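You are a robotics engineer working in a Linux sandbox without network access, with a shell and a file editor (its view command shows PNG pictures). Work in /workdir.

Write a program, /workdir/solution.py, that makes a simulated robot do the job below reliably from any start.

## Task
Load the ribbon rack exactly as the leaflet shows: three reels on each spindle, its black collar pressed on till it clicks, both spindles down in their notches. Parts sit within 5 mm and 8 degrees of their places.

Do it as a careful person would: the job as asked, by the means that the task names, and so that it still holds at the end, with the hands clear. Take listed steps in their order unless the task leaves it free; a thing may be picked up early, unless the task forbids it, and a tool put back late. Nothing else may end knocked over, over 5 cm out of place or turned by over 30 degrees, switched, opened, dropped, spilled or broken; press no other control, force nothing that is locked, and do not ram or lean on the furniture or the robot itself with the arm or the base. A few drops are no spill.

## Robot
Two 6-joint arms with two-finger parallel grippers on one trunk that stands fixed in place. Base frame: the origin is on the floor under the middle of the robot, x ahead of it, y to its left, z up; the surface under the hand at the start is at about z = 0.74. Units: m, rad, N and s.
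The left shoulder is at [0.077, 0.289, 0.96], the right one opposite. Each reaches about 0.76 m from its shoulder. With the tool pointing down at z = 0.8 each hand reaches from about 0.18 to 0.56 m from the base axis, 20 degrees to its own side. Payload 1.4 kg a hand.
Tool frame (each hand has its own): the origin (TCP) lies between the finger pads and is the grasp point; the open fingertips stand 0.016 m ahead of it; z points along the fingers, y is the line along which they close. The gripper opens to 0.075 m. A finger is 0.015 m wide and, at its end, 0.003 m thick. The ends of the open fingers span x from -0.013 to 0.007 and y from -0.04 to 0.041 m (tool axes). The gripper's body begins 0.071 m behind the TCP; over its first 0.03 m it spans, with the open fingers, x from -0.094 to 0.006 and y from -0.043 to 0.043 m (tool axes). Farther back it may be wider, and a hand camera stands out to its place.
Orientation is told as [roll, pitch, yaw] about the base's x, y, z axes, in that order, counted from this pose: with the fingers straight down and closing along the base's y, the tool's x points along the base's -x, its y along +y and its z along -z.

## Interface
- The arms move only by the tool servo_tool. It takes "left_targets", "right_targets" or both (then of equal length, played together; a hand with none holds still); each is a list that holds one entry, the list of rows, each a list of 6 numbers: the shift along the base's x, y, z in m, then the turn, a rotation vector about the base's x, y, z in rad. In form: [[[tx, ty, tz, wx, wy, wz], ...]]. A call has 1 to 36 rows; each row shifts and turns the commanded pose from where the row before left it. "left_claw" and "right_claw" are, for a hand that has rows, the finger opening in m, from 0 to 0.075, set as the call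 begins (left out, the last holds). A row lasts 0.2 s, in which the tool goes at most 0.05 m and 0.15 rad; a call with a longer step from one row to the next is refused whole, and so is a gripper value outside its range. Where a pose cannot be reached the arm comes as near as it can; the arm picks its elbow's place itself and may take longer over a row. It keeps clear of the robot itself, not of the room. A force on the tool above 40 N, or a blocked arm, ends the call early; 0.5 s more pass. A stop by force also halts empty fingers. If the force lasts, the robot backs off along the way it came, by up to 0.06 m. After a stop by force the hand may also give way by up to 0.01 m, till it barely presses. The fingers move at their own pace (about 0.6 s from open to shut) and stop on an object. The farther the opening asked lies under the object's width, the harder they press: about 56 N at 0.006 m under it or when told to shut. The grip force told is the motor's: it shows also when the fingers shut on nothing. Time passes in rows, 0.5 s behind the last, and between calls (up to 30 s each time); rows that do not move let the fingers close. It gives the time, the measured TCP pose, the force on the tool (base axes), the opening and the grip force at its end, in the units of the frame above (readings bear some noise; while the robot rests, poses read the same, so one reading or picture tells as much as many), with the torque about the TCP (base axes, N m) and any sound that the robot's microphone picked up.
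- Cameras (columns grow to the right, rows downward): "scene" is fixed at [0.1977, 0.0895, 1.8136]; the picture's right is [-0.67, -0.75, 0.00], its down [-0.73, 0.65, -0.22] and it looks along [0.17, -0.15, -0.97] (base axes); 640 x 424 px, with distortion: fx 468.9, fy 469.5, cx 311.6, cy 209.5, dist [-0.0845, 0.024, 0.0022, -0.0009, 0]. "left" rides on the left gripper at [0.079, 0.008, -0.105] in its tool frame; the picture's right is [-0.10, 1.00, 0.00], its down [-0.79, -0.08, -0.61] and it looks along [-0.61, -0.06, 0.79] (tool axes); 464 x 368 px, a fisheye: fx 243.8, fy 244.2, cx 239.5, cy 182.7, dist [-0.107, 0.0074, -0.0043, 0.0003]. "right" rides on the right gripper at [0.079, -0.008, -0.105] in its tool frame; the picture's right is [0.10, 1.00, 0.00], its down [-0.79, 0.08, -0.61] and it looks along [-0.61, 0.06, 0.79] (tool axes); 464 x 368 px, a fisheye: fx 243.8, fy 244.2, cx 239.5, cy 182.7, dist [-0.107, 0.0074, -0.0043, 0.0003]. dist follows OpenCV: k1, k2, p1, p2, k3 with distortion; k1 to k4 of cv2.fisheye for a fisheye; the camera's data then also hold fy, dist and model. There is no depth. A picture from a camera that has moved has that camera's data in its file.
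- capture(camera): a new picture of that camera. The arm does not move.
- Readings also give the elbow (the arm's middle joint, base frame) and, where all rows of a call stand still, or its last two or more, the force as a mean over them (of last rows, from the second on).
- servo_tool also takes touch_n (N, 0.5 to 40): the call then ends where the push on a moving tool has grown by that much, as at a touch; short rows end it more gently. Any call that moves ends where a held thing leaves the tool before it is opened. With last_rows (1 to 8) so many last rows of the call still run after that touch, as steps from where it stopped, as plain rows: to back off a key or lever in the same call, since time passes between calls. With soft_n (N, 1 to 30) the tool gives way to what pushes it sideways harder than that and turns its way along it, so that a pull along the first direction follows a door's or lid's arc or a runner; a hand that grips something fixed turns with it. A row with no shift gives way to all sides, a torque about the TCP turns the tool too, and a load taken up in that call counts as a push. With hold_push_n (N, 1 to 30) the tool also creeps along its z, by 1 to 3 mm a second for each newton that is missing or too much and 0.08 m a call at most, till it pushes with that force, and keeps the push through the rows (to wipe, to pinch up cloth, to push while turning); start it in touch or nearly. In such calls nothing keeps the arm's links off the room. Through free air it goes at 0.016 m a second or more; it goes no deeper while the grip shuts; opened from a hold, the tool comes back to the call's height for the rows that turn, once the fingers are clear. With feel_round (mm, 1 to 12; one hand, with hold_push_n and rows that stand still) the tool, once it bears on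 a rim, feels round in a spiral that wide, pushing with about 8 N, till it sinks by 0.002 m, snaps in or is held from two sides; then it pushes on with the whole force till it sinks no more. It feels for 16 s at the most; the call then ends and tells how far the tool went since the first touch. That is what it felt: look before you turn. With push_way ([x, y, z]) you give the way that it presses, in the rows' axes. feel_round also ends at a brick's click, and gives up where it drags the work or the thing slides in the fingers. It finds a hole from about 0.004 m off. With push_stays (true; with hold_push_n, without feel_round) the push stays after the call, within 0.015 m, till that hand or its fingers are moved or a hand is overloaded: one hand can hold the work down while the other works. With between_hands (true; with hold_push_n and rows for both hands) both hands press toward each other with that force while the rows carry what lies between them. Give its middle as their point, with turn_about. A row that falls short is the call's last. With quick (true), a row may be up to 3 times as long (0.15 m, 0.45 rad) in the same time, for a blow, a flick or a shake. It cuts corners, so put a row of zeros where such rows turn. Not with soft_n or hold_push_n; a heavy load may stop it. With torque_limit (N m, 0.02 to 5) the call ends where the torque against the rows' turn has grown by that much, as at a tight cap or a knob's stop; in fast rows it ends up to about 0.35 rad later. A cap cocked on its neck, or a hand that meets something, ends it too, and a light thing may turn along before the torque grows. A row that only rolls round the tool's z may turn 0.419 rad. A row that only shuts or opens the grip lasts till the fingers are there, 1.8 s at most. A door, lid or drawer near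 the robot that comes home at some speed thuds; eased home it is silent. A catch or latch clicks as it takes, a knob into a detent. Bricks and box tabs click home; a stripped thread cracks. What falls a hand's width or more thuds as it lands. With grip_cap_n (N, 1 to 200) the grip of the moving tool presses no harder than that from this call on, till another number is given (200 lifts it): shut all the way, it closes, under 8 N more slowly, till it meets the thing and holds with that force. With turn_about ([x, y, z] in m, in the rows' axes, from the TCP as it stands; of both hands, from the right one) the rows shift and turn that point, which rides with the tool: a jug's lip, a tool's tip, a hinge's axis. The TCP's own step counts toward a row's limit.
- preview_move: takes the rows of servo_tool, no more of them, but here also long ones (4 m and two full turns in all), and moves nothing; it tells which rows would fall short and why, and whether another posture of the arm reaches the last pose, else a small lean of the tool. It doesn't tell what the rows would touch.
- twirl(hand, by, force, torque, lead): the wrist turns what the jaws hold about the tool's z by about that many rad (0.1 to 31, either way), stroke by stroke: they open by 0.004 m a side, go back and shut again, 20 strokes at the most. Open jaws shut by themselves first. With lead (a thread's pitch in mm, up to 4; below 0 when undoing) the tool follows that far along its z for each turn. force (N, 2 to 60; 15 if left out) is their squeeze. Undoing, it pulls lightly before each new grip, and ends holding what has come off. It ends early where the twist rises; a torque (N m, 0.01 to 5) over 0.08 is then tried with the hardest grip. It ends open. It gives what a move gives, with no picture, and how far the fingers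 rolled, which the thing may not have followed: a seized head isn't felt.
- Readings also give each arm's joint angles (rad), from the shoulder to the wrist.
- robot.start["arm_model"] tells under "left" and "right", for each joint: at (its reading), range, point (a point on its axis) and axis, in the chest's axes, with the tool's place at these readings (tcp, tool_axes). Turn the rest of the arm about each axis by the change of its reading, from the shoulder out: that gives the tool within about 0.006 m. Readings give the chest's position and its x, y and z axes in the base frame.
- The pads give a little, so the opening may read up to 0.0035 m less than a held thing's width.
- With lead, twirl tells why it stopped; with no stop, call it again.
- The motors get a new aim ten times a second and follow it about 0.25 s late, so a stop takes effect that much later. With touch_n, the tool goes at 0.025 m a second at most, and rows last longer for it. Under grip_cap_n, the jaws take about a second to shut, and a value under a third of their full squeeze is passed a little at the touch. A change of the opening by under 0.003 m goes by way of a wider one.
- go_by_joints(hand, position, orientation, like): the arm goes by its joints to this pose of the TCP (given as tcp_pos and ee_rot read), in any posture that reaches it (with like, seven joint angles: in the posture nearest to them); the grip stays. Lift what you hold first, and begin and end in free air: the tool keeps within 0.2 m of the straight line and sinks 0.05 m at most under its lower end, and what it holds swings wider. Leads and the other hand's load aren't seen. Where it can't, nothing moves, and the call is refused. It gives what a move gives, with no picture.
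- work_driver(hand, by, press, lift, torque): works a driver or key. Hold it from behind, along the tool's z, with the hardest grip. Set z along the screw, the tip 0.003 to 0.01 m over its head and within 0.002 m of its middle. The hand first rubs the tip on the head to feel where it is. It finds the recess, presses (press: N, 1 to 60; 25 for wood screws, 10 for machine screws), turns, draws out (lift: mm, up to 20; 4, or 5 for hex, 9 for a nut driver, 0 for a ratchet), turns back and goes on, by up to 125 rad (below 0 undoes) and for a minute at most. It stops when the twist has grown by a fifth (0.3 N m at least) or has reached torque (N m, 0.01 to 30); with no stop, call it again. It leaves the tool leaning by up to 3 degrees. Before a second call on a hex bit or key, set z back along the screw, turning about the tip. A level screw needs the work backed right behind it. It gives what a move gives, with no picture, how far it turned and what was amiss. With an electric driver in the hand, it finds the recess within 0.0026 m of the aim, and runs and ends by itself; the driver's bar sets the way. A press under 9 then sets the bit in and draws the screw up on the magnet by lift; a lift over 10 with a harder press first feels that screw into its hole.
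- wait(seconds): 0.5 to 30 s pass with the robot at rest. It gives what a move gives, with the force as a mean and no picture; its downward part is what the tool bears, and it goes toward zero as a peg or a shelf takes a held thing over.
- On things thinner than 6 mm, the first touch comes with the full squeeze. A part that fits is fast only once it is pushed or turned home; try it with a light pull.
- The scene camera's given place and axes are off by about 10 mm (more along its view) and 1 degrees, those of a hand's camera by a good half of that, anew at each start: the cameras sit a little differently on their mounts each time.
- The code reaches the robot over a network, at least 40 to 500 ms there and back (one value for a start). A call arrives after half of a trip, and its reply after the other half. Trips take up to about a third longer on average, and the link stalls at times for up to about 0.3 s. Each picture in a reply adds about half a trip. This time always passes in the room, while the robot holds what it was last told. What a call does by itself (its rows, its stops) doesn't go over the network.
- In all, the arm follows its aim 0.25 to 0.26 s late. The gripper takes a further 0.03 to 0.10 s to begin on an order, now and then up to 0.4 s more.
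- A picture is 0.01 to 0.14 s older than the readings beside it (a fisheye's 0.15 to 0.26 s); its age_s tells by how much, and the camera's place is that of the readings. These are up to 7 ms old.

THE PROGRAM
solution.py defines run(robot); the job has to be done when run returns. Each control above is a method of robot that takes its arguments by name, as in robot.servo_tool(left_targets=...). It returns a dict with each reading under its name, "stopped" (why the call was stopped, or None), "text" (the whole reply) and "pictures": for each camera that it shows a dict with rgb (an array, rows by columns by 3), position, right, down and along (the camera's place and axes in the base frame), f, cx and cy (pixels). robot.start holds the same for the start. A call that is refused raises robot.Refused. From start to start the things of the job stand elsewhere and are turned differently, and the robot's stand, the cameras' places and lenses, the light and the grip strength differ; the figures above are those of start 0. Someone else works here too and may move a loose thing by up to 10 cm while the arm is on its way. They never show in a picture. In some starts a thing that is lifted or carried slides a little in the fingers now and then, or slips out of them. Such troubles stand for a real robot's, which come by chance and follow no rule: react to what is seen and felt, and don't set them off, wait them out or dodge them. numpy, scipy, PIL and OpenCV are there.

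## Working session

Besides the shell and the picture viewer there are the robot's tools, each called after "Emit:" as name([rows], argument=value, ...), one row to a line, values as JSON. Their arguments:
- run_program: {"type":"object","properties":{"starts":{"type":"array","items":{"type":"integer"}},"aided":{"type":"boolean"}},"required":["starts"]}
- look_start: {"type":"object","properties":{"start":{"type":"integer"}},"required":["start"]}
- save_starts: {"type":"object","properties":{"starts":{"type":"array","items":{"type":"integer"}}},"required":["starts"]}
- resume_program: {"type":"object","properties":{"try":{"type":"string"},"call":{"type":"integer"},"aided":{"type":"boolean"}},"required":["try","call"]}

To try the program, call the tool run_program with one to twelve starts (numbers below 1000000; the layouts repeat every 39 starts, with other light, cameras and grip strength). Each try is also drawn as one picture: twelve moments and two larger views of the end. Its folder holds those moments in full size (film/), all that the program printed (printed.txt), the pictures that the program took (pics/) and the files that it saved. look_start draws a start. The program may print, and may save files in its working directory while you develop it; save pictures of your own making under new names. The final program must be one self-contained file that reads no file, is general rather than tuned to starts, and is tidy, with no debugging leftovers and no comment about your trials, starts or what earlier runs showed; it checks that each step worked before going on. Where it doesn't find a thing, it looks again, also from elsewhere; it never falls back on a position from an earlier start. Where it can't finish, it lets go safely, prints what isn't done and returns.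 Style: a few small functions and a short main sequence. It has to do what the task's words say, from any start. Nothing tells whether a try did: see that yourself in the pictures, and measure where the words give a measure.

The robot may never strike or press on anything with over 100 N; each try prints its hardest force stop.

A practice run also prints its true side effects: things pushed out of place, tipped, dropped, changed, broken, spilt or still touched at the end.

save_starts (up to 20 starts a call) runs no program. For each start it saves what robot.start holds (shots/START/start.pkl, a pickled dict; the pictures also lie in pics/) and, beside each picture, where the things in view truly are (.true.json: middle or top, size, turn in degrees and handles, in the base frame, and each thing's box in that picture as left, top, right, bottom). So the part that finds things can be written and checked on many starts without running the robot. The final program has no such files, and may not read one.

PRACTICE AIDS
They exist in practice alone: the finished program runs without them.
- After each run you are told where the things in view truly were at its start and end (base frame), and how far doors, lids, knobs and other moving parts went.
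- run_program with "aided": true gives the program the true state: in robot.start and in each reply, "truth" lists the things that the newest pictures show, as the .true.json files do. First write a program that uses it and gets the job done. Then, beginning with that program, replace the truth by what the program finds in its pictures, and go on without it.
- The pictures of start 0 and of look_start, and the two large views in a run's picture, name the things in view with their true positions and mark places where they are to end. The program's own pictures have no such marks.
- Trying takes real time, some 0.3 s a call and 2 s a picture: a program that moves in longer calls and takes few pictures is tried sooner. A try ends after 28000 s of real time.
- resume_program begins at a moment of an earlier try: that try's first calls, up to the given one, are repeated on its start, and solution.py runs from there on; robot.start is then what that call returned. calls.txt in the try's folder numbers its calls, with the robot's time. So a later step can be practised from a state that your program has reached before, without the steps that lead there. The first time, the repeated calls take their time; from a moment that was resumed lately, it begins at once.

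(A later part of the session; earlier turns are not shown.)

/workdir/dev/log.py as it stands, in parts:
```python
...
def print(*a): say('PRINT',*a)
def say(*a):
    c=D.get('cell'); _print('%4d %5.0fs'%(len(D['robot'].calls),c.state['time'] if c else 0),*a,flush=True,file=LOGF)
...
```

```bash
cd /workdir; cat src/09_plan.py src/10_skills.py
```

```text
# ---------------------------------------------------------------- planning moves

# How a kind of part is gripped: the point between the pads that meets its axis, the heights
# on that axis (best first), the hand's leans from it, the opening before and on it, the force.
Style = namedtuple('Style', 'pad heights leans opening width force')
STYLES = {'reel': Style((-0.001, 0, 0.015), (0.005, 0.009), range(-40, 61, 10), WIDE_OPEN, 0.052, 45),
          'collar': Style((-0.001, 0, 0.015), (0.0045, 0.007), range(-60, 61, 10), 0.05, 0.0305, 200),
          'spindle': Style((-0.001, 0, 0.01), (0.07, 0.048), range(-130, 131, 10), 0.04, 0.009, 35),
          'loaded': Style((-0.006, 0, 0.002), (0.064, 0.074), range(-120, 121, 10), 0.068, 0.051, 45)}
# Where a part is to go: its pose at rest, and heights over that: where the hand lets go,
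# and where the part may catch on its way down. Last, the spindle that it goes on.
Berth = namedtuple('Berth', 'rest drop rims host', defaults=(0, (), None))
Move = namedtuple('Move', 'cost arm part grip berth')
PIN_FLOOR, SHOULDER, TIP = 0.0015, 0.0986, 0.1285                # heights of a spindle in a socket
THREADING_LEANS = -10, 0, 10, 20                 # at which the camera sees a bore well
RISE = 0.04                                      # a part is lifted straight by this much
AWKWARD = 3                                      # the cost from which a detour is considered


def style_of(part):
    return STYLES['loaded' if part.load else part.kind]


def socket_berth(socket):
    return Berth(pose(socket + PIN_FLOOR * Z), rims=(SOCKET_TOP - PIN_FLOOR,))


def spindle_berth(socket, spindle, part):
    """The place of the next part on a spindle that stands in the socket."""
    seat = PIN_FLOOR + spindle.seat(len(spindle.load))
    if part.kind == 'collar':
        return Berth(pose(socket + seat * Z), 0.007, (TIP - seat,), spindle)
    return Berth(pose(socket + seat * Z), max(0.052 - seat, 0.002), (TIP - seat, SHOULDER - seat), spindle)


def notch_berth(notch):
    return Berth(pose(notch + 0.0642 * Y, np.pi / 2 * X), rims=(0.029, 0.017))


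def hover_height(berth):
    return max(berth.rims, default=0.01) + 0.025


def standoff(tools, distance):
    """Poses up and back from these, from which an open hand comes in."""
    return pose(distance * unit(Z - tools[..., :3, 2])) @ tools


def stance_costs(arm, part, tools, rise, host=None):
    """How awkward each of these poses of the tool is, to take or leave the part at."""
    shape, tools = tools.shape[:-2], tools.reshape(-1, 4, 4)
    costs, opening = np.full(len(tools), np.inf), style_of(part).opening
    good = np.flatnonzero((tools[:, 2, 2] < -0.3) & (leeway(joint_angles(arm.side, arm.cell.board @ tools)) > 0))
    if len(good):
        tools = tools[good]
        joints = arm.solve(np.array([tools, standoff(tools, 0.025), standoff(tools, 0.055), pose(rise * Z) @ tools]))
        slack = leeway(joints).min(0)
        below = GROUND + (host.solids(host.pose) if host else [])
        gap = arm.gaps(joints.reshape(-1, 6), arm.cell.solids(without=[part, host]), opening).reshape(4, -1).min(0)
        clear = (slack > 0.08) & (gap > 0.003) & (arm.gaps(joints[0], below, opening) > 0.001)
        costs[good] = np.where(clear, 0, np.inf) + 4 * np.maximum(1 - gap / 0.02, 0) ** 2 \
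            + 2 * np.maximum(1 - slack / 0.35, 0) ** 2 + 0.15 * abs(joints[0, :, 5]) + 0.5 * (1 + tools[:, 2, 2])
    return costs.reshape(shape)


def leaving_costs(arm, part, grips, berth):
    """The same for leaving the part in the berth, with these poses of the tool in its frame."""
    tools = pose(berth.drop * Z) @ berth.rest @ grips
    return stance_costs(arm, part, tools, hover_height(berth) - berth.drop, berth.host)


def grip_choices(part, berth):
    """Poses of the tool in the part's frame, in rows that differ in yaw only; and each row's cost."""
    style = style_of(part)
    choices = mesh(style.heights, np.array(THREADING_LEANS if berth.host else style.leans) * DEG)
    grips = pose(choices[:, :1] * Z, -choices[:, 1:] * Y) @ DOWN @ pose(-np.array(style.pad))
    balls = gripper_balls(style.opening)
    clear = (distances(apply(grips, balls[:, :3]), part.solids(np.eye(4))) - balls[:, 3]).min(1) > 0.002
    costs = np.minimum(2 * (choices[:, 1] - 10 * DEG) ** 2, 1) + 2 * (choices[:, 1] > 35 * DEG) * len(berth.rims)
    costs = 0.5 * (choices[:, 0] != style.heights[0]) + costs * (not part.load)
    return YAWS @ grips[clear, None], costs[clear]


def plan(cell, part, berth):
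    """The best way for one hand to take the part to the berth."""
    best, others = Move(np.inf, None, part, None, berth), cell.solids([part, berth.host], fixed=False)
    if distances(part.balls(berth.rest)[:, :3], others).min() < 0.002:
        return best
    grips, costs = grip_choices(part, berth)
    for arm in cell.arms:
        taking = stance_costs(arm, part, part.pose @ grips, RISE)
        rows = np.flatnonzero(np.isfinite(taking).any(1))
        if len(rows):
            totals = taking[rows].min(1) + leaving_costs(arm, part, grips[rows], berth).min(1) + costs[rows]
            if totals.min() < best.cost:
                row = rows[totals.argmin()]
                best = Move(totals.min(), arm, part, grips[row, taking[row].argmin()], berth)
    return best


def ways_to_lie(part):
    """Poses in which the part can be let go of on the mat, about the origin."""
    if part.kind == 'spindle':
        lying = pose(SHAPES['reel'][0][2] * Z, np.pi / 2 * Y) if part.load else LYING
        return YAWS[::3] @ pose(-part.height / 2 * X) @ lying
    slant = angle(part.pose[:3, 2], Z)
    aslant = pointed(pose(SHAPES[part.kind][0][2] * np.sin(slant) * Z), part.pose[:3, 2])
    return [np.eye(4), aslant] if slant > 0.15 else [np.eye(4)]


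def free_spots(cell, part):
    """Berths to set the part aside in, the best first: free sockets, or roomy places on the mat."""
    solids, size = cell.solids(without=[part]), max(0.04, 0.4 * part.height)
    if part.kind == 'spindle':
        yield from (socket_berth(socket) for socket in SOCKETS if distances(socket + 0.06 * Z, solids) > 0.02)
    places = mesh(np.linspace(-1, 1, 16) * (MAT[0] - 0.75 * size), np.linspace(-1, 1, 41) * (MAT[1] - size), [0])
    room = np.min([distances(places + height * Z, solids) for height in (0.008, 0.07)], 0)
    room = np.minimum(room, np.min([norm(places - socket) for socket in SOCKETS], 0) - 0.045)
    costs = np.max([norm(places - arm.shoulder) for arm in cell.arms], 0) + 4 * np.maximum(1.5 * size - room, 0)
    costs[room < size] = np.inf
    for _ in range(6):
        if np.isfinite(costs).any():
            place = places[costs.argmin()]
            costs[norm(places - place) < 0.07] = np.inf
            yield from (Berth(pose(place) @ way) for way in ways_to_lie(part))


@contextmanager
def supposing(thing, **facts):
    """Think of a thing as being otherwise for a while."""
    true = {name: getattr(thing, name) for name in facts}
    vars(thing).update(facts)
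    yield
    vars(thing).update(true)


def detour(cell, other, cost_after, least):
    """The move that sets a part aside, if that and the cost after it stay under the least so far."""
    best = None
    for spot in free_spots(cell, other):
        first = plan(cell, other, spot)
        if first.cost + 1.5 < least:
            with supposing(other, pose=spot.rest):
                total = first.cost + 1.5 + cost_after()
            if total < least:
                best, least = first._replace(cost=total), total
        if best and least < AWKWARD + 1.5:
            break
    return best


def next_move(cell, part, berth):
    """The move to the berth, or a better one before it: of the part, or of what is in its way."""
    best, ends = plan(cell, part, berth), np.array([part.middle(part.pose), berth.rest[:3, 3]])
    if best.cost > AWKWARD:
        best = detour(cell, part, lambda: plan(cell, part, berth).cost, best.cost) or best
    for other in cell.loose:
        if best.cost > AWKWARD + 1.5 and other is not part and other.pose is not None \
                and norm(ends - other.middle(other.pose)).min() < 0.08 + 1.5 * other.height:
            with supposing(other, pose=None):
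                helps = plan(cell, part, berth).cost + 1.5 < best.cost
            best = helps and detour(cell, other, lambda: plan(cell, part, berth).cost, best.cost) or best
    if not np.isfinite(best.cost):
        raise Setback(f'no hand gets the {part.name} part to its place')
    return best


def full_spindle(socket):
    """A spindle as it will stand in the socket when it is filled."""
    spindle = Part('spindle')
    spindle.pose, spindle.load = socket_berth(socket).rest, [Part(name) for name in RECIPE[0]]
    return spindle


def socket_cost(cell, socket, notch):
    """How awkward it is to fill a spindle in this socket and lay it in the notch."""
    spindle, reel = full_spindle(socket), Part('red')
    with supposing(cell, loose=[]):
        laying = min(plan(cell, spindle, notch_berth(notch)).cost, 3 * AWKWARD)
        spindle.load = []
        berth = spindle_berth(socket, spindle, reel)
        grips, costs = grip_choices(reel, berth)
        return laying + 4 * min((leaving_costs(arm, reel, grips, berth).min(1) + costs).min() for arm in cell.arms)


def clearing_move(cell, socket):
    """A move that sets aside a part which a full spindle in the socket would hem in, or None."""
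    spindle = full_spindle(socket)
    for part in cell.loose:
        if part.kind != 'spindle' and part.pose is not None and norm(part.pose[:3, 3] - socket) < 0.12:
            def cost_later():
                with supposing(cell, spindles=cell.spindles + [spindle]):
                    return plan(cell, part, Berth(pose(socket + TIP * Z), host=spindle)).cost
            cost = cost_later()
            move = cost > AWKWARD and detour(cell, part, cost_later, cost)
            if move:
                return move
    return None


# ---------------------------------------------------------------- handling parts

STEERING = np.array([0.7, 0.7, 1])               # the share of an error that one nudge takes out


def check_hold(arm):
    if not arm.is_holding(style_of(arm.held).width):
        raise Setback(f'the {arm.held.name} part is not in the fingers')


def take(cell, move):
    """Grip the part and lift it clear."""
    arm, part, style, expected = move.arm, move.part, style_of(move.part), move.part.pose
    cell.clicks = 0
    cell.use(arm)
    arm.travel(arm.solve(standoff(expected @ move.grip, 0.055)), style.opening)
    cell.confirm(arm.look(), part)
    if norm(part.middle(part.pose) - part.middle(expected)) > 0.007:
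        raise Setback(f'the {part.name} part has shifted')
    tool = part.pose @ move.grip
    arm.glide(standoff(tool, 0.02))
    for _ in range(3):
        arm.nudge(tool[:3, 3] - arm.tool[:3, 3])
        miss = norm(tool[:3, 3] - arm.tool[:3, 3])
        if miss < 0.0018:
            break
    if miss > 0.005:
        raise Setback(f'the hand does not get round the {part.name} part')
    arm.grip(0, style.force)
    arm.held, arm.hold = part, inverse(arm.tool) @ part.pose
    arm.hold[1, 3] -= part.middle(arm.hold)[1]
    part.guesses = [part.pose]
    check_hold(arm)
    arm.glide(pose(RISE * Z) @ arm.tool)
    check_hold(arm)


def measure_hold(cell, arm, view):
    """See how the part sits in the fingers, where it may have slid. Tells whether that worked."""
    part, tool, middle = arm.held, arm.tool, pose(arm.held.middle(arm.hold))
    solids = cell.solids(without=[part])
    frame, share = part.measure([view], solids, tool @ arm.hold, (0.0015, 0.0007, 0.0015), (0.015, 0.03, 0.015), tool)
    if share < 0.7:
        slides = mesh([-0.005, 0, 0.005], [0], [-0.005, 0, 0.005], [0], [-0.4, -0.15, 0, 0.15, 0.4], [0])
        fits = [part.measure([view], solids, guess, (0.004, 0.0007, 0.004), (0.015, 0.1, 0.015), tool)
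                for guess in tool @ moved(np.tile(middle, (len(slides), 1, 1)), slides) @ inverse(middle) @ arm.hold]
        frame, share = max([(frame, share + 0.06)] + fits, key=lambda fit: fit[1])
    if share > 0.4:
        part.pose, arm.hold = frame, inverse(tool) @ frame
    return share > 0.4


def sight(cell, arm, berth):
    """Look at the part in the hand and at its host. Gives the pose at rest to aim for."""
    part, host, view = arm.held, berth.host, arm.look()
    seen = measure_hold(cell, arm, view)
    if berth.rims and not (seen and np.isfinite(leaving_costs(arm, part, inverse(arm.hold), berth))):
        raise Setback(f'the {part.name} part sits askew in the fingers')
    if host:
        frame, share = host.measure([view], cell.solids(without=[host]), host.pose, 0.0007, 0.01, reaches=(4, 2))
        if share > 0.3:
            return pose((apply(frame, 0.11 * Z) - berth.rest[:3, 3]) * [1, 1, 0]) @ berth.rest
    return berth.rest


def way_to(arm, rest, height=0):
    """The shift that takes the part's foot, or if it lies its middle, to this height over its rest."""
    point = arm.held.height / 2 * Z * (1 - rest[2, 2])
    return apply(rest, point) + height * Z - apply(arm.tool @ arm.hold, point)


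def sink(arm, rest, height):
    """Lower the part to this height in steps. Tells whether nothing held it up."""
    for level in subdivided(np.array([-way_to(arm, rest)[2:], [height]]), 0.021)[1:, 0]:
        arm.nudge(way_to(arm, rest, level) * STEERING)
        check_hold(arm)
        if way_to(arm, rest, level)[2] < -0.005:
            return False
    return True


def pass_rim(arm, rest, rim, spread):
    """Lower the part past a height at which it may catch. Where it bears, lift it and try a little aside."""
    for peck in range(9):
        target = pose(turn=(2.4 * peck + 1e4 * spread) * Z)[:3, 0] * spread * np.sqrt(max(peck - 1, 0))
        for _ in range(3):
            way = (way_to(arm, rest, rim + 0.003) + target) * STEERING
            if norm(way[:2]) > 0.0008:
                arm.nudge(way * [1, 1, way[2] < 0])
        way = (way_to(arm, rest, rim - 0.01) + target) * STEERING - arm.lag * Z
        arm.nudge(way * [1, 1, 0], way * [1, 1, 0.5], way)
        check_hold(arm)
        if way_to(arm, rest, rim)[2] > 0.0035:
            return True
        arm.nudge(0.022 * Z, 0.022 * Z, 0.0115 * Z)
    return False


def lower(cell, arm, berth):
    """From over the berth, bring the part down into it."""
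    for spread in (0.00045, 0.0006, 0.0008):
        rest = sight(cell, arm, berth)
        height = -way_to(arm, rest)[2] - 0.01
        arm.glide(pose(height * Z) @ rest @ inverse(arm.hold))
        if all(sink(arm, rest, rim + 0.004) and pass_rim(arm, rest, rim, spread) for rim in berth.rims if rim < height) \
                and sink(arm, rest, berth.drop):
            return
        arm.glide(pose(0.02 * Z) @ arm.tool, pause=1)
    raise Setback(f'the {arm.held.name} part does not go down')


def press_home(cell, arm, berth):
    """Bear down on the collar, harder and harder, till it clicks."""
    for force in (6, 4, 4, 4, 4):
        if not cell.clicks:
            arm.bear_down(force)
    if not cell.clicks and way_to(arm, berth.rest)[2] < -0.001:
        raise Setback('the collar does not click')
    cell.clicks = 1


def put(cell, arm, berth):
    """Carry the part in the hand to the berth, leave it there and see how it lies."""
    part = arm.held
    costs = leaving_costs(arm, part, YAWS @ inverse(arm.hold), berth)
    if not np.isfinite(costs.min()):
        raise Setback(f'the {part.name} part cannot be left there as it is held')
    berth = berth._replace(rest=berth.rest @ YAWS[costs.argmin()])
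    part.guesses.insert(0, berth.rest)
    arm.travel(arm.solve(pose(hover_height(berth) * Z) @ berth.rest @ inverse(arm.hold)))
    check_hold(arm)
    lower(cell, arm, berth)
    if berth.host and part.kind == 'collar':
        press_home(cell, arm, berth)
    let_go(arm)
    part.pose = berth.rest
    cell.confirm(arm.look(), part)


def let_go(arm):
    """Take the load off the hand, open it and draw it back."""
    opening, arm.held = style_of(arm.held).opening, None
    arm.glide(arm.tool)
    arm.grip(opening)
    arm.glide(standoff(arm.tool, 0.055), pause=1)


def set_aside(cell, arm):
    """Put the part in the hand down where there is room, letting go as low as the hand gets."""
    measure_hold(cell, arm, arm.look())
    spots = list(free_spots(cell, arm.held))
    for drop in (0, 0.005, 0.012):
        for spot in (spot._replace(drop=drop) for spot in spots):
            if np.isfinite(leaving_costs(arm, arm.held, YAWS @ inverse(arm.hold), spot)).any():
                return put(cell, arm, spot)
    raise Setback(f'there is no place for the {arm.held.name} part')


def recover(cell):
    """After a setback: lift the hand clear, and set aside what it still holds."""
    arm = cell.busy
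    part = arm.held
    if part and not arm.is_holding(style_of(part).width):
        part.pose = part = arm.held = None
    if part and part.kind == 'collar' and cell.clicks:
        return let_go(arm)
    tool = arm.tool
    height = 0.15 if part else 0.09
    low = (part.balls(tool @ arm.hold) if part else tool[None, :, 3])[:, 2].min()
    if low < height:
        arm.glide(pose((height - low) * Z) @ tool)
    if part:
        set_aside(cell, arm)


def is_home(cell, part, berth):
    """Whether the part lies in the berth; a collar also has to have clicked."""
    tilt = angle(part.pose[:3, 2], berth.rest[:3, 2])
    return norm(part.middle(part.pose) - part.middle(berth.rest)) < 0.004 and tilt < 6 * DEG \
        and (part.kind != 'collar' or cell.clicks > 0)


def persist(cell, parts, choose_move):
    """Make the moves that are called for till there are none, getting over setbacks on the way."""
    troubled = False
    for _ in range(14):
        try:
            if troubled:
                recover(cell)
            troubled = False
            for part in parts:
                if part.pose is None:
                    cell.seek(part)
            move = choose_move()
            if move is None:
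                return
            take(cell, move)
            put(cell, move.arm, move.berth)
        except (Setback, cell.robot.Refused) as trouble:
            print(f'Setback: {trouble}.')
            troubled = True
    raise Setback('too many setbacks')


def bring(cell, part, berth):
    persist(cell, [*cell.loose, part], lambda: None if is_home(cell, part, berth) else next_move(cell, part, berth))


# ---------------------------------------------------------------- the job

def nearest(cell, name, socket):
    return min((part for part in cell.loose if part.name == name), key=lambda part: norm(part.pose[:3, 3] - socket))


def fill_and_lay(cell, names, notch):
    """Stand a spindle in a socket, thread its reels, press its collar on and lay it in the rack."""
    socket = min(SOCKETS, key=lambda socket: socket_cost(cell, socket, notch))
    persist(cell, cell.loose, lambda: clearing_move(cell, socket))
    spindle = nearest(cell, 'spindle', socket)
    bring(cell, spindle, socket_berth(socket))
    cell.loose.remove(spindle)
    cell.spindles.append(spindle)
    for name in names:
        part = nearest(cell, name, socket)
        bring(cell, part, spindle_berth(socket, spindle, part))
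        cell.loose.remove(part)
        spindle.load.append(part)
    bring(cell, spindle, notch_berth(notch))


def run(robot):
    cell, undone = Cell(robot), ['front', 'back']
    try:
        cell.survey()
        for names, notch in zip(RECIPE, NOTCHES):
            fill_and_lay(cell, names, notch)
            undone.pop(0)
        cell.use(None)
    except (Setback, robot.Refused) as trouble:
        print(f'Giving up: {trouble}. Spindles not done: {undone}.')
```

```bash
cd /workdir; cat dev/build.py dev/log.py dev/rec.py dev/sum.py; cat dev/ov.py dev/crop.py dev/dry.py dev/show.py; ls runs/018_start61; pgrep -af mon
```

```text
import glob,sys
src=''.join(open(f).read() for f in sorted(glob.glob('/workdir/src/[0-9]*.py')))
open('/workdir/dev/lib.py','w').write(src)
if len(sys.argv)>1:
    extra='' if sys.argv[1]=='final' else '\n\n'+''.join(open('/workdir/dev/'+a).read() for a in sys.argv[1:])
    open('/workdir/solution.py','w').write(src.rstrip('\n')+'\n'+extra)
# ---- dev only: logging wrapper
import sys,time; sys.path.insert(0,'/workdir/dev')
from rec import recorded
np.set_printoptions(precision=1,suppress=True,linewidth=220)
U=np.repeat([1e3,1/DEG],3); G=globals(); D={}
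LOGF=open('log.txt','w'); _print=print
def print(*a): say('PRINT',*a)
def say(*a):
    c=D.get('cell'); _print('%4d %5.0fs'%(len(D['robot'].calls),c.state['time'] if c else 0),*a,flush=True,file=LOGF)
def wrap(owner,name):
    def deco(f):
        old=owner[name] if isinstance(owner,dict) else getattr(owner,name)
        new=lambda *a,**k: f(old,*a,**k)
        owner.__setitem__(name,new) if isinstance(owner,dict) else setattr(owner,name,new)
    return deco
def desc(m): return '%s by %s cost %.1f lean %.0f from %s to %s'%(m.part.name,m.arm.name,m.cost,np.arctan2(-m.grip[2,0],-m.grip[2,2])/DEG,m.part.pose[:3,3]*1e3,m.berth.rest[:3,3]*1e3)
import copy
def snapshot(c):
    part=lambda p:(p.name,p.pose,[q.name for q in p.load])
    return copy.deepcopy(dict(board=c.board,furniture=c.furniture,loose=[part(p) for p in c.loose],spindles=[part(p) for p in c.spindles],clicks=c.clicks,
        state={k:v for k,v in c.state.items() if k!='pictures'},arms=[{k:v for k,v in vars(a).items() if k not in('cell','held','portraits')} for a in c.arms]))
@wrap(Cell,'__init__')
def _(f,s,robot):
    D['robot']=robot; f(s,robot); D['cell']=s; say('board',s.board[:3,3]*1e3,np.arctan2(s.board[1,0],s.board[0,0])/DEG)
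@wrap(G,'fit')
def _(f,*a):
    r=f(*a); D['fit']=r[1:]; return r
@wrap(G,'localise')
def _(f,*a,**k):
    r=f(*a,**k); D['loc']=D.get('loc','')+' %s%d/%d'%('' if r else 'FAIL ',*D['fit']); return r
@wrap(Arm,'look')
def _(f,s,*a,**k):
    t=s.tool; D['loc']=''; v=f(s,*a,**k); say('  look',s.name[0],D['loc'],step_between(t,s.tool)*U)
    D['robot'].notes.append(dict(call=len(D['robot'].calls),cam=s.name,pose=v.pose,mount=s.mount,parts=[])); return v
@wrap(Part,'measure')
def _(f,s,views,solids,guess,*a,**k):
    r=f(s,views,solids,guess,*a,**k)
    if 'quiet' in D: D['quiet'].append(r[1])
    elif len(views)==1:
        say('    fit',s.name,len(s.load),'%.2f'%r[1],'at',r[0][:3,3]*1e3,'moved',(s.middle(r[0])-s.middle(guess))*1e3,'axis',r[0][:3,2]*57.3,'turned %.1f'%(angle(r[0][:3,2],guess[:3,2])/DEG))
        D['robot'].notes[-1]['parts'].append((s.name,[p.name for p in s.load],r[0]))
    return r
@wrap(Cell,'survey')
def _(f,s):
    f(s)
    for p in s.loose: say('survey',p.name,None if p.pose is None else (p.middle(p.pose)*1e3,round(angle(p.pose[:3,2],Z)/DEG)))
@wrap(G,'take')
def _(f,c,m):
    D['robot'].snaps[len(D['robot'].calls)]=snapshot(c); say('TAKE',desc(m)); f(c,m); say('  held, opening %.1f force %.0f'%(m.arm.sensor('opening')*1e3,m.arm.sensor('gripper_force')))
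@wrap(G,'put')
def _(f,c,arm,b):
    say('PUT',arm.held.name,b.rest[:3,3]*1e3); f(c,arm,b)
@wrap(G,'pass_rim')
def _(f,arm,rest,rim,sp):
    say('  rim at',(rest[:3,3]+rim*Z)*1e3); n=len(D['robot'].calls); r=f(arm,rest,rim,sp); say('  RIM',arm.held.name,arm.name,'%.0f'%((rest[2,3]+rim)*1e3),r,'calls',len(D['robot'].calls)-n); return r
@wrap(G,'measure_hold')
def _(f,c,arm,v):
    h=arm.hold; D['quiet']=[]; r=f(c,arm,v); q=D.pop('quiet'); p=arm.held; m=pose(p.height/2*Z)
    say('    hold',p.name,r,'%.2f'%q[0],'best %.2f'%max(q),step_between(h@m,arm.hold@m)*U,'foot',p.pose[:3,3]*1e3)
    D['robot'].notes[-1]['parts'].append((p.name,[x.name for x in p.load],p.pose)); return r
@wrap(G,'recover')
def _(f,c):
    D['n']=D.get('n',0)+1; say('RECOVER',D['n'])
    if D['n']>int(open('/workdir/dev/maxset.txt').read()): raise KeyError('dev limit')
    f(c)
@wrap(Cell,'seek')
def _(f,c,p):
    say('SEEK',p.name); f(c,p)
def where(s,tag):
    st=s.cell.state; extra={k:v for k,v in st.items() if not k.startswith(('left','right','chest')) and k not in('stopped','text','time','truth','pictures','stops so far')}
    say('    ',tag,(s.tool@s.hold if s.held else s.tool)[:3,3]*1e3,'lag',s.cell.board[:3,:3].T@(s.aim-s.reading)[:3,3]*1e3,'F',s.sensor('ft_force'),extra or '')
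for _n in ('nudge','glide','bear_down','grip','travel'):
    @wrap(Arm,_n)
    def _(f,s,*a,_n=_n,**k):
        f(s,*a,**k); where(s,_n+' '+s.name[0]+(' %s'%(a[-1]*1e3) if _n=='nudge' else ''))
_run=run
def run(robot):
    try: _run(robot)
    except Exception:
        import traceback; say('CRASH',traceback.format_exc())
    r=robot.capture(camera='scene'); import resource
    say('END',r['time'],'rss',resource.getrusage(0).ru_maxrss//1000,'cpu %.0f'%time.process_time())
run=recorded(run)
"""dev only: records every reply (streamed to disk)."""
import pickle, json, os, traceback, time
class Rec:
    def __init__(s, robot):
        s.robot=robot; s.Refused=robot.Refused; s.calls=[]; s.start=robot.start; s.notes=[]; s.snaps={}; s.f=open('stream.pkl','wb')
    def __getattr__(s,name):
        def call(**k):
            r=getattr(s.robot,name)(**k); s.calls.append(name); pickle.dump((name,k,r),s.f); return r
        return call
    def dump(s):
        s.f.close(); f=open('stream.pkl','rb'); calls=[pickle.load(f) for _ in s.calls]
        pickle.dump(dict(start=s.start,calls=calls,notes=s.notes,snaps=s.snaps),open('rec.pkl','wb')); os.remove('stream.pkl')
def recorded(main):
    def run(robot):
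        r=Rec(robot)
        try: main(r)
        except Exception: traceback.print_exc(file=__import__('sys').stdout)
        finally: r.dump()
    return run
"""sum.py glob : one line a try + its setbacks"""
import sys,glob,re,pickle,numpy as np; sys.path.insert(0,'/workdir/dev')
from lib import *
for p in sorted(x for g in sys.argv[1].split(',') for x in glob.glob('/workdir/runs/'+g)):
    L=open(p+'/log.txt').read().splitlines(); d=pickle.load(open(p+'/rec.pkl','rb')); T=d['calls'][-1][2].get('truth',[]); v=''
    b=[t for t in T if 'board' in t['name']]
    if b:
        B=inverse(pose((*b[0]['centre'][:2],.749),(b[0]['yaw']+90)*DEG*Z)); P=[(t['name'],apply(B,np.array(t['centre']))) for t in T]; bad=[]
        for names,n in zip(RECIPE,NOTCHES):
            for name,y in zip(('spindle',*names),(.0007,.0235,.001,-.0215,-.0395)):
                e=min([norm(x-n-y*Y) for nm,x in P if name in nm]+[9])
                if e>.004: bad.append('%s:%.0f'%(name,e*1e3))
        rk=[norm((x-(.02,0,0))[:2])*1e3 for nm,x in P if 'rack' in nm]
        v=('OK' if not bad else 'BAD '+' '.join(bad))+(' rack moved %.0f'%rk[0] if rk and rk[0]>1.5 else '')
    rims=[(m[1][:2],int(m[3]),m[2]) for m in (re.search(r'RIM (\w+) \w+ \d+ (\w+) calls (\d+)',l) for l in L) if m]
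    st=int(p.split('start')[-1]); print('==',p[14:],'layout',st%39,v,'|',L[-1].strip(),'| takes',sum('TAKE' in l for l in L),'| long rims',[(a,b)if c=='True' else (a,b,'FAIL') for a,b,c in rims if b>7],'heard',[re.search("'heard': '(.*?)'",l)[1] for l in L if "'heard'" in l])
    for i,l in enumerate(L):
        if 'PRINT' in l or 'SEEK' in l: print('  ',l[:150].replace('PRINT Setback: ',''))
        if 'CRASH' in l: print('  ',' / '.join(x.strip() for x in L[i:-1] if x.strip())[-330:])
"""ov.py run cols half calls... : noted views with the fitted parts drawn -> view/m.png"""
import sys; sys.path.insert(0,'/workdir/dev')
from lib import *
from show import rec,tile
def noted(d,call):
    n=[x for x in d['notes'] if x['call']==call][0]; v=View(d['calls'][call-1][2]['pictures'][n['cam']])
    st=[c[2] for c in d['calls'][:call] if c[0]!='capture'][-1]
    v.pose=n['mount']; mask_gripper(v,st[n['cam']+'_opening']); v.pose=n['pose']; v.tool=n['pose']@inverse(n['mount']); v.note=n; v.raw=d['calls'][call-1][2]['pictures'][n['cam']]['rgb']; v.state=st; return v
def mk(name,load,frame):
    p=Part(name); p.load=[Part(n) for n in load]; p.pose=frame; return p
def overlay(v,parts,sc=3,half=80,centre=None,dots=True):
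    im=cv2.resize(np.clip(v.raw*1.25,0,255).astype(np.uint8),None,fx=sc,fy=sc,interpolation=cv2.INTER_CUBIC)
    solids=[s for p in parts for s in p.solids(p.pose)]
    for part,col in zip(parts,[(0,255,0),(255,0,255),(0,255,255)]*5):
        m=part.marks(v,part.pose,[s for p in parts if p is not part for s in p.solids(p.pose)])
        if dots:
          for p in v.project(m[:,0]): cv2.circle(im,tuple(np.round((p+.5)*sc-.5).astype(int).tolist()),1,col,-1)
    if centre is None: centre=parts[0].middle(parts[0].pose) if parts else v.tool[:3,3]
    c=((v.project(centre[None])[0])*sc).astype(int)
    im=cv2.copyMakeBorder(im,*[half*sc*2]*4,cv2.BORDER_CONSTANT); c=np.clip(c+half*sc*2,half*sc,[im.shape[1]-half*sc,im.shape[0]-half*sc])
    return im[c[1]-half*sc:c[1]+half*sc,c[0]-half*sc:c[0]+half*sc].copy()
if __name__=='__main__':
    d=rec(sys.argv[1]); ims=[]; half=int(sys.argv[3]); sc=max(1,240//half)
    for c in sys.argv[4:]:
        v=noted(d,abs(int(c))); im=overlay(v,[mk(*p) for p in v.note['parts']][:2],sc,half,dots=int(c)>0); cv2.putText(im,c,(3,14),0,.5,(255,255,0),1); ims.append(im)
    tile(ims,int(sys.argv[2]))
"""crop.py cols run:x,y,z ... : the survey views of a board place (mm), nearest three"""
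import sys; sys.path.insert(0,'/workdir/dev')
from t_surv import *
ims=[]
for a in sys.argv[2:]:
    r,p=a.split(':'); p=np.array(eval(p))/1e3; V,B,T=load(glob.glob('/workdir/runs/'+r)[0])
    for v in sorted([v for v in V if v.sees(p[None],RACK)[0]],key=lambda v:norm(v.eye-p))[:3]:
        im=overlay(v,[],3,40,p); cv2.putText(im,r[-2:],(3,14),0,.5,(255,255,0),1); cv2.circle(im,(120,120),2,(0,255,0),-1); ims.append(im)
tile(ims,int(sys.argv[1]))
"""kinematic dry run with perfect sight"""
import sys; sys.path.insert(0,'/workdir/dev')
from t_plan import *
import lib
class Fake:
    Refused=RuntimeError
    def __init__(s): s.rows=0; s.calls=0; s.minslack=9
    def servo_tool(s,**k):
        c=s.cell; st=dict(c.state); st['stopped']=None; st['text']=''; s.calls+=1
        for a in c.arms:
            if a.name+'_targets' in k:
                rows=np.array(k[a.name+'_targets'][0]); assert len(rows)<=36
                if norm(rows[:,:3]).max()>.05 or norm(rows[:,3:]).max()>.15: raise RuntimeError('row too long %s %s'%(norm(rows[:,:3]).max(),norm(rows[:,3:]).max()))
                T=a.reading
                for r in rows:
                    T=moved(T,r); s.minslack=min(s.minslack,leeway(joint_angles(a.side,T)))
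                s.rows+=len(rows)
                st[a.name+'_tcp_pos']=T[:3,3]; st[a.name+'_ee_rot']=Rotation.from_matrix((T@inverse(DOWN))[:3,:3]).as_euler('xyz')
                if a.name+'_claw' in k: st[a.name+'_opening']=k[a.name+'_claw'] or s.width
        return st
def dry(s):
    r=Fake(); c=r.cell=truth_cell(s,r); out=[]; t=time.time()
    lib.Cell.__new__=lambda cls,*a: c
    lib.Cell.__init__=lambda *a: None
    lib.Cell.survey=lambda c: out.append('views %d'%sum(len(c.inspect(p)) for p in OUTLOOKS))
    lib.Cell.confirm=lambda *a: None
    lib.Arm.look=lambda *a,**k: None
    lib.Part.measure=lambda p,v,so,g,*a,**k: (g,1)
    def bd(a,f): c.clicks+=1
    lib.Arm.bear_down=bd
    def tk(cell,m): r.width=style_of(m.part).width; out.append(desc(m)); take(cell,m)
    lib.take=tk
    seen=[]
    def pr(x):
        if x not in seen: seen.append(x); out.append('**'+x)
    lib.print=pr
    lib.run(r)
    print(s,' '.join(out),'| calls %d sim %.0fs slack %.2f cpu %.0fs'%(r.calls,r.rows*.2+r.calls*.7,r.minslack,time.time()-t),flush=True)
    lib.Cell.__new__=lambda cls,*a: object.__new__(cls)
for s in eval(sys.argv[1]):
    if os.path.exists('/workdir/shots/%d/views.pkl'%s): dry(s)
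"""show.py run scale cols call[:x0,y0,x1,y1] ... -> view/m.png"""
import sys,pickle,glob,cv2,numpy as np
def rec(run): return pickle.load(open(glob.glob('/workdir/runs/%03d_*/rec.pkl'%int(run))[0],'rb'))
def tile(ims,cols,name='m.png'):
    h=max(i.shape[0] for i in ims); w=max(i.shape[1] for i in ims)
    ims=[cv2.copyMakeBorder(i,0,h-i.shape[0],0,w-i.shape[1],cv2.BORDER_CONSTANT) for i in ims]
    while len(ims)%cols: ims.append(ims[0]*0)
    cv2.imwrite('/workdir/view/'+name,np.vstack([np.hstack(ims[i:i+cols]) for i in range(0,len(ims),cols)])[...,::-1])
if __name__=='__main__':
    d=rec(sys.argv[1]); sc=float(sys.argv[2]); ims=[]; A=sys.argv[4:]
    caps=[i+1 for i,c in enumerate(d['calls']) if c[0]=='capture']
    if len(A)==1 and '-' in A[0]: a,b=map(int,A[0].split('-')); A=[str(c) for c in caps if a<=c<=b]
    for a in A:
        n,_,c=a.partition(':'); n=min(caps,key=lambda k:abs(k-int(n)))
        cam,p=list(d['calls'][n-1][2]['pictures'].items())[0]; im=p['rgb']
        if c: c=list(map(int,c.split(','))); im=im[c[1]:c[3],c[0]:c[2]]
        im=cv2.resize(im,None,fx=sc,fy=sc,interpolation=cv2.INTER_CUBIC if sc>=1 else cv2.INTER_AREA)
        cv2.putText(im,'%d %s'%(n,cam),(3,14),0,0.5,(255,255,0),1); ims.append(im)
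    tile(ims,int(sys.argv[3]))
calls.txt
film
film.png
log.txt
pics
printed.txt
rec.pkl
solution.py
4286 [kdamond.0]
```

```bash
cd /workdir; cat > /tmp/p.py <<'E'
import re
s=open('dev/log.py').read()
s=s.replace("say('END',r['time'],'rss'","say('END','rss'")
open('dev/log.py','w').write(s)
s=open('dev/sum.py').read()
s=s.replace("T=d['calls'][-1][2].get('truth',[]); v=''\n    b=[t for t in T if 'board' in t['name']]",
"T=d['calls'][-1][2].get('truth',[]); v=''\n    b=[t for r in [d['start']]+[c[2] for c in d['calls']] for t in r.get('truth',[]) if 'board' in t['name']]")
s=s.replace("    for i,l in enumerate(L):\n        if 'PRINT' in l or 'SEEK' in l: print('  ',l[:150].replace('PRINT Setback: ',''))",
"    seen=set()\n    for i,l in enumerate(L):\n        if ('PRINT' in l or 'SEEK' in l) and l[11:] not in seen: seen.add(l[11:]); print('  ',l[:150].replace('PRINT Setback: ',''))")
s=s.replace("L[-1].strip()","L[-1].strip()[:12]")
open('dev/sum.py','w').write(s)
E
python3 /tmp/p.py; python3 dev/build.py; python3 dev/sum.py "018*"; ps aux | grep -c "mon.txt"; df -h /workdir | tail -1; du -sh runs
```

```text
== 018_start59 layout 20 OK | 512   728s   | takes 15 | long rims [('wh', 35, 'FAIL'), ('co', 28, 'FAIL'), ('sp', 30, 'FAIL'), ('bl', 26, 'FAIL'), ('co', 32, 'FAIL'), ('co', 10), ('sp', 9)] heard ['snap', 'snap']
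    406   580s the collar part sits askew in the fingers.
== 018_start60 layout 21 OK | 436   710s   | takes 20 | long rims [('re', 9), ('gr', 31, 'FAIL'), ('gr', 28)] heard ['snap', 'snap']
    371   602s the collar part is not where it was.
    375   608s SEEK collar
    386   627s the collar part sits askew in the fingers.
== 018_start61 layout 22 BAD spindle:55 blue:54 yellow:56 pink:56 collar:56 |  | takes 17 | long rims [('gr', 20), ('gr', 28, 'FAIL'), ('sp', 24, 'FAIL')] heard ['snap', 'snap']
    424   690s the spindle part does not go down.
    424   690s the right arm does not reach.
   y", line 1394, in persist / recover(cell) / ~~~~~~~^^^^^^ / File "solution.py", line 1460, in <lambda> / new=lambda *a,**k: f(old,*a,**k) / ~^^^^^^^^^^^^ / File "solution.py", line 1511, in _ / if D['n']>int(open('/workdir/dev/maxset.txt').read()): raise KeyError('dev limit') / ^^^^^^^^^^^^^^^^^^^^^^^^^^^ / KeyError: 'dev limit'
== 018_start62 layout 23 OK | 574   860s   | takes 18 | long rims [('wh', 11), ('gr', 28, 'FAIL'), ('sp', 36), ('co', 31, 'FAIL'), ('co', 30, 'FAIL'), ('co', 12)] heard ['snap', 'snap']
    314   475s the spindle part does not go down.
== 018_start63 layout 24 BAD spindle:137 red:161 white:138 green:110 collar:348 spindle:149 blue:358 yellow:157 pink:167 collar:383 |  | takes 12 | long rims [] heard []
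     93   162s the hand does not get round the green part.
     94   165s row 1 steps farther than a row can; nothing moved.
   y", line 1394, in persist / recover(cell) / ~~~~~~~^^^^^^ / File "solution.py", line 1460, in <lambda> / new=lambda *a,**k: f(old,*a,**k) / ~^^^^^^^^^^^^ / File "solution.py", line 1511, in _ / if D['n']>int(open('/workdir/dev/maxset.txt').read()): raise KeyError('dev limit') / ^^^^^^^^^^^^^^^^^^^^^^^^^^^ / KeyError: 'dev limit'
== 018_start64 layout 25 BAD spindle:195 red:379 white:298 green:282 collar:204 spindle:218 blue:304 yellow:129 pink:202 collar:150 |  | takes 0 | long rims [] heard []
     18    39s SEEK collar
     19    50s the right arm fell short.
   y", line 1394, in persist / recover(cell) / ~~~~~~~^^^^^^ / File "solution.py", line 1460, in <lambda> / new=lambda *a,**k: f(old,*a,**k) / ~^^^^^^^^^^^^ / File "solution.py", line 1511, in _ / if D['n']>int(open('/workdir/dev/maxset.txt').read()): raise KeyError('dev limit') / ^^^^^^^^^^^^^^^^^^^^^^^^^^^ / KeyError: 'dev limit'
== 018_start65 layout 26 BAD spindle:112 red:228 white:335 green:261 collar:163 spindle:149 blue:214 yellow:158 pink:351 collar:227 |  | takes 2 | long rims [('sp', 9)] heard []
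     49    92s the red part is not in the fingers.
     50    93s SEEK red
     52    95s no hand gets the red part to its place.
   y", line 1394, in persist / recover(cell) / ~~~~~~~^^^^^^ / File "solution.py", line 1460, in <lambda> / new=lambda *a,**k: f(old,*a,**k) / ~^^^^^^^^^^^^ / File "solution.py", line 1511, in _ / if D['n']>int(open('/workdir/dev/maxset.txt').read()): raise KeyError('dev limit') / ^^^^^^^^^^^^^^^^^^^^^^^^^^^ / KeyError: 'dev limit'
== 018_start66 layout 27 BAD spindle:137 red:160 white:139 green:424 collar:138 spindle:149 blue:340 yellow:310 pink:353 collar:161 |  | takes 5 | long rims [('re', 32, 'FAIL'), ('re', 31, 'FAIL'), ('re', 15), ('re', 21)] heard []
     18    30s SEEK red
     26    48s SEEK blue
     28    51s SEEK pink
     50    90s the red part is not where it was.
    213   304s no hand gets the green part to its place.
   y", line 1394, in persist / recover(cell) / ~~~~~~~^^^^^^ / File "solution.py", line 1460, in <lambda> / new=lambda *a,**k: f(old,*a,**k) / ~^^^^^^^^^^^^ / File "solution.py", line 1511, in _ / if D['n']>int(open('/workdir/dev/maxset.txt').read()): raise KeyError('dev limit') / ^^^^^^^^^^^^^^^^^^^^^^^^^^^ / KeyError: 'dev limit'
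== 018_start67 layout 28 BAD spindle:83 blue:9000 yellow:9000 pink:9000 collar:83 |  | takes 17 | long rims [('sp', 25, 'FAIL'), ('re', 11), ('wh', 30, 'FAIL'), ('wh', 32, 'FAIL'), ('sp', 9), ('pi', 18)] heard ['snap', 'snap', 'thud, thud, thud, thud']
    185   299s the white part does not go down.
    285   476s the spindle part is not where it was.
    332   560s the yellow part sits askew in the fingers.
    462   780s the spindle part sits askew in the fingers.
    465   798s the spindle part is not in the fingers.
    466   799s SEEK spindle
    506   952s the spindle part is nowhere to be seen.
   y", line 1394, in persist / recover(cell) / ~~~~~~~^^^^^^ / File "solution.py", line 1460, in <lambda> / new=lambda *a,**k: f(old,*a,**k) / ~^^^^^^^^^^^^ / File "solution.py", line 1511, in _ / if D['n']>int(open('/workdir/dev/maxset.txt').read()): raise KeyError('dev limit') / ^^^^^^^^^^^^^^^^^^^^^^^^^^^ / KeyError: 'dev limit'
== 018_start68 layout 29 BAD spindle:137 red:161 white:139 green:131 collar:252 spindle:149 blue:217 yellow:328 pink:321 collar:298 |  | takes 12 | long rims [] heard []
     38    68s the red part is not where it was.
     86   141s the right arm fell short.
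   y", line 1394, in persist / recover(cell) / ~~~~~~~^^^^^^ / File "solution.py", line 1460, in <lambda> / new=lambda *a,**k: f(old,*a,**k) / ~^^^^^^^^^^^^ / File "solution.py", line 1511, in _ / if D['n']>int(open('/workdir/dev/maxset.txt').read()): raise KeyError('dev limit') / ^^^^^^^^^^^^^^^^^^^^^^^^^^^ / KeyError: 'dev limit'
== 018_start69 layout 30 BAD spindle:137 red:160 white:137 green:297 collar:244 spindle:149 blue:397 yellow:278 pink:358 collar:292 |  | takes 11 | long rims [] heard []
     59   107s the left arm fell short.
   y", line 1394, in persist / recover(cell) / ~~~~~~~^^^^^^ / File "solution.py", line 1460, in <lambda> / new=lambda *a,**k: f(old,*a,**k) / ~^^^^^^^^^^^^ / File "solution.py", line 1511, in _ / if D['n']>int(open('/workdir/dev/maxset.txt').read()): raise KeyError('dev limit') / ^^^^^^^^^^^^^^^^^^^^^^^^^^^ / KeyError: 'dev limit'
== 018_start70 layout 31 BAD spindle:235 red:313 white:254 green:161 collar:148 spindle:188 blue:324 yellow:300 pink:364 collar:174 |  | takes 9 | long rims [] heard []
     24    51s the hand does not get round the spindle part.
     24    51s row 1 steps farther than a row can; nothing moved.
   y", line 1394, in persist / recover(cell) / ~~~~~~~^^^^^^ / File "solution.py", line 1460, in <lambda> / new=lambda *a,**k: f(old,*a,**k) / ~^^^^^^^^^^^^ / File "solution.py", line 1511, in _ / if D['n']>int(open('/workdir/dev/maxset.txt').read()): raise KeyError('dev limit') / ^^^^^^^^^^^^^^^^^^^^^^^^^^^ / KeyError: 'dev limit'
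1
/dev/vda        252G  3.2G   79G   4% /
969M	runs
```

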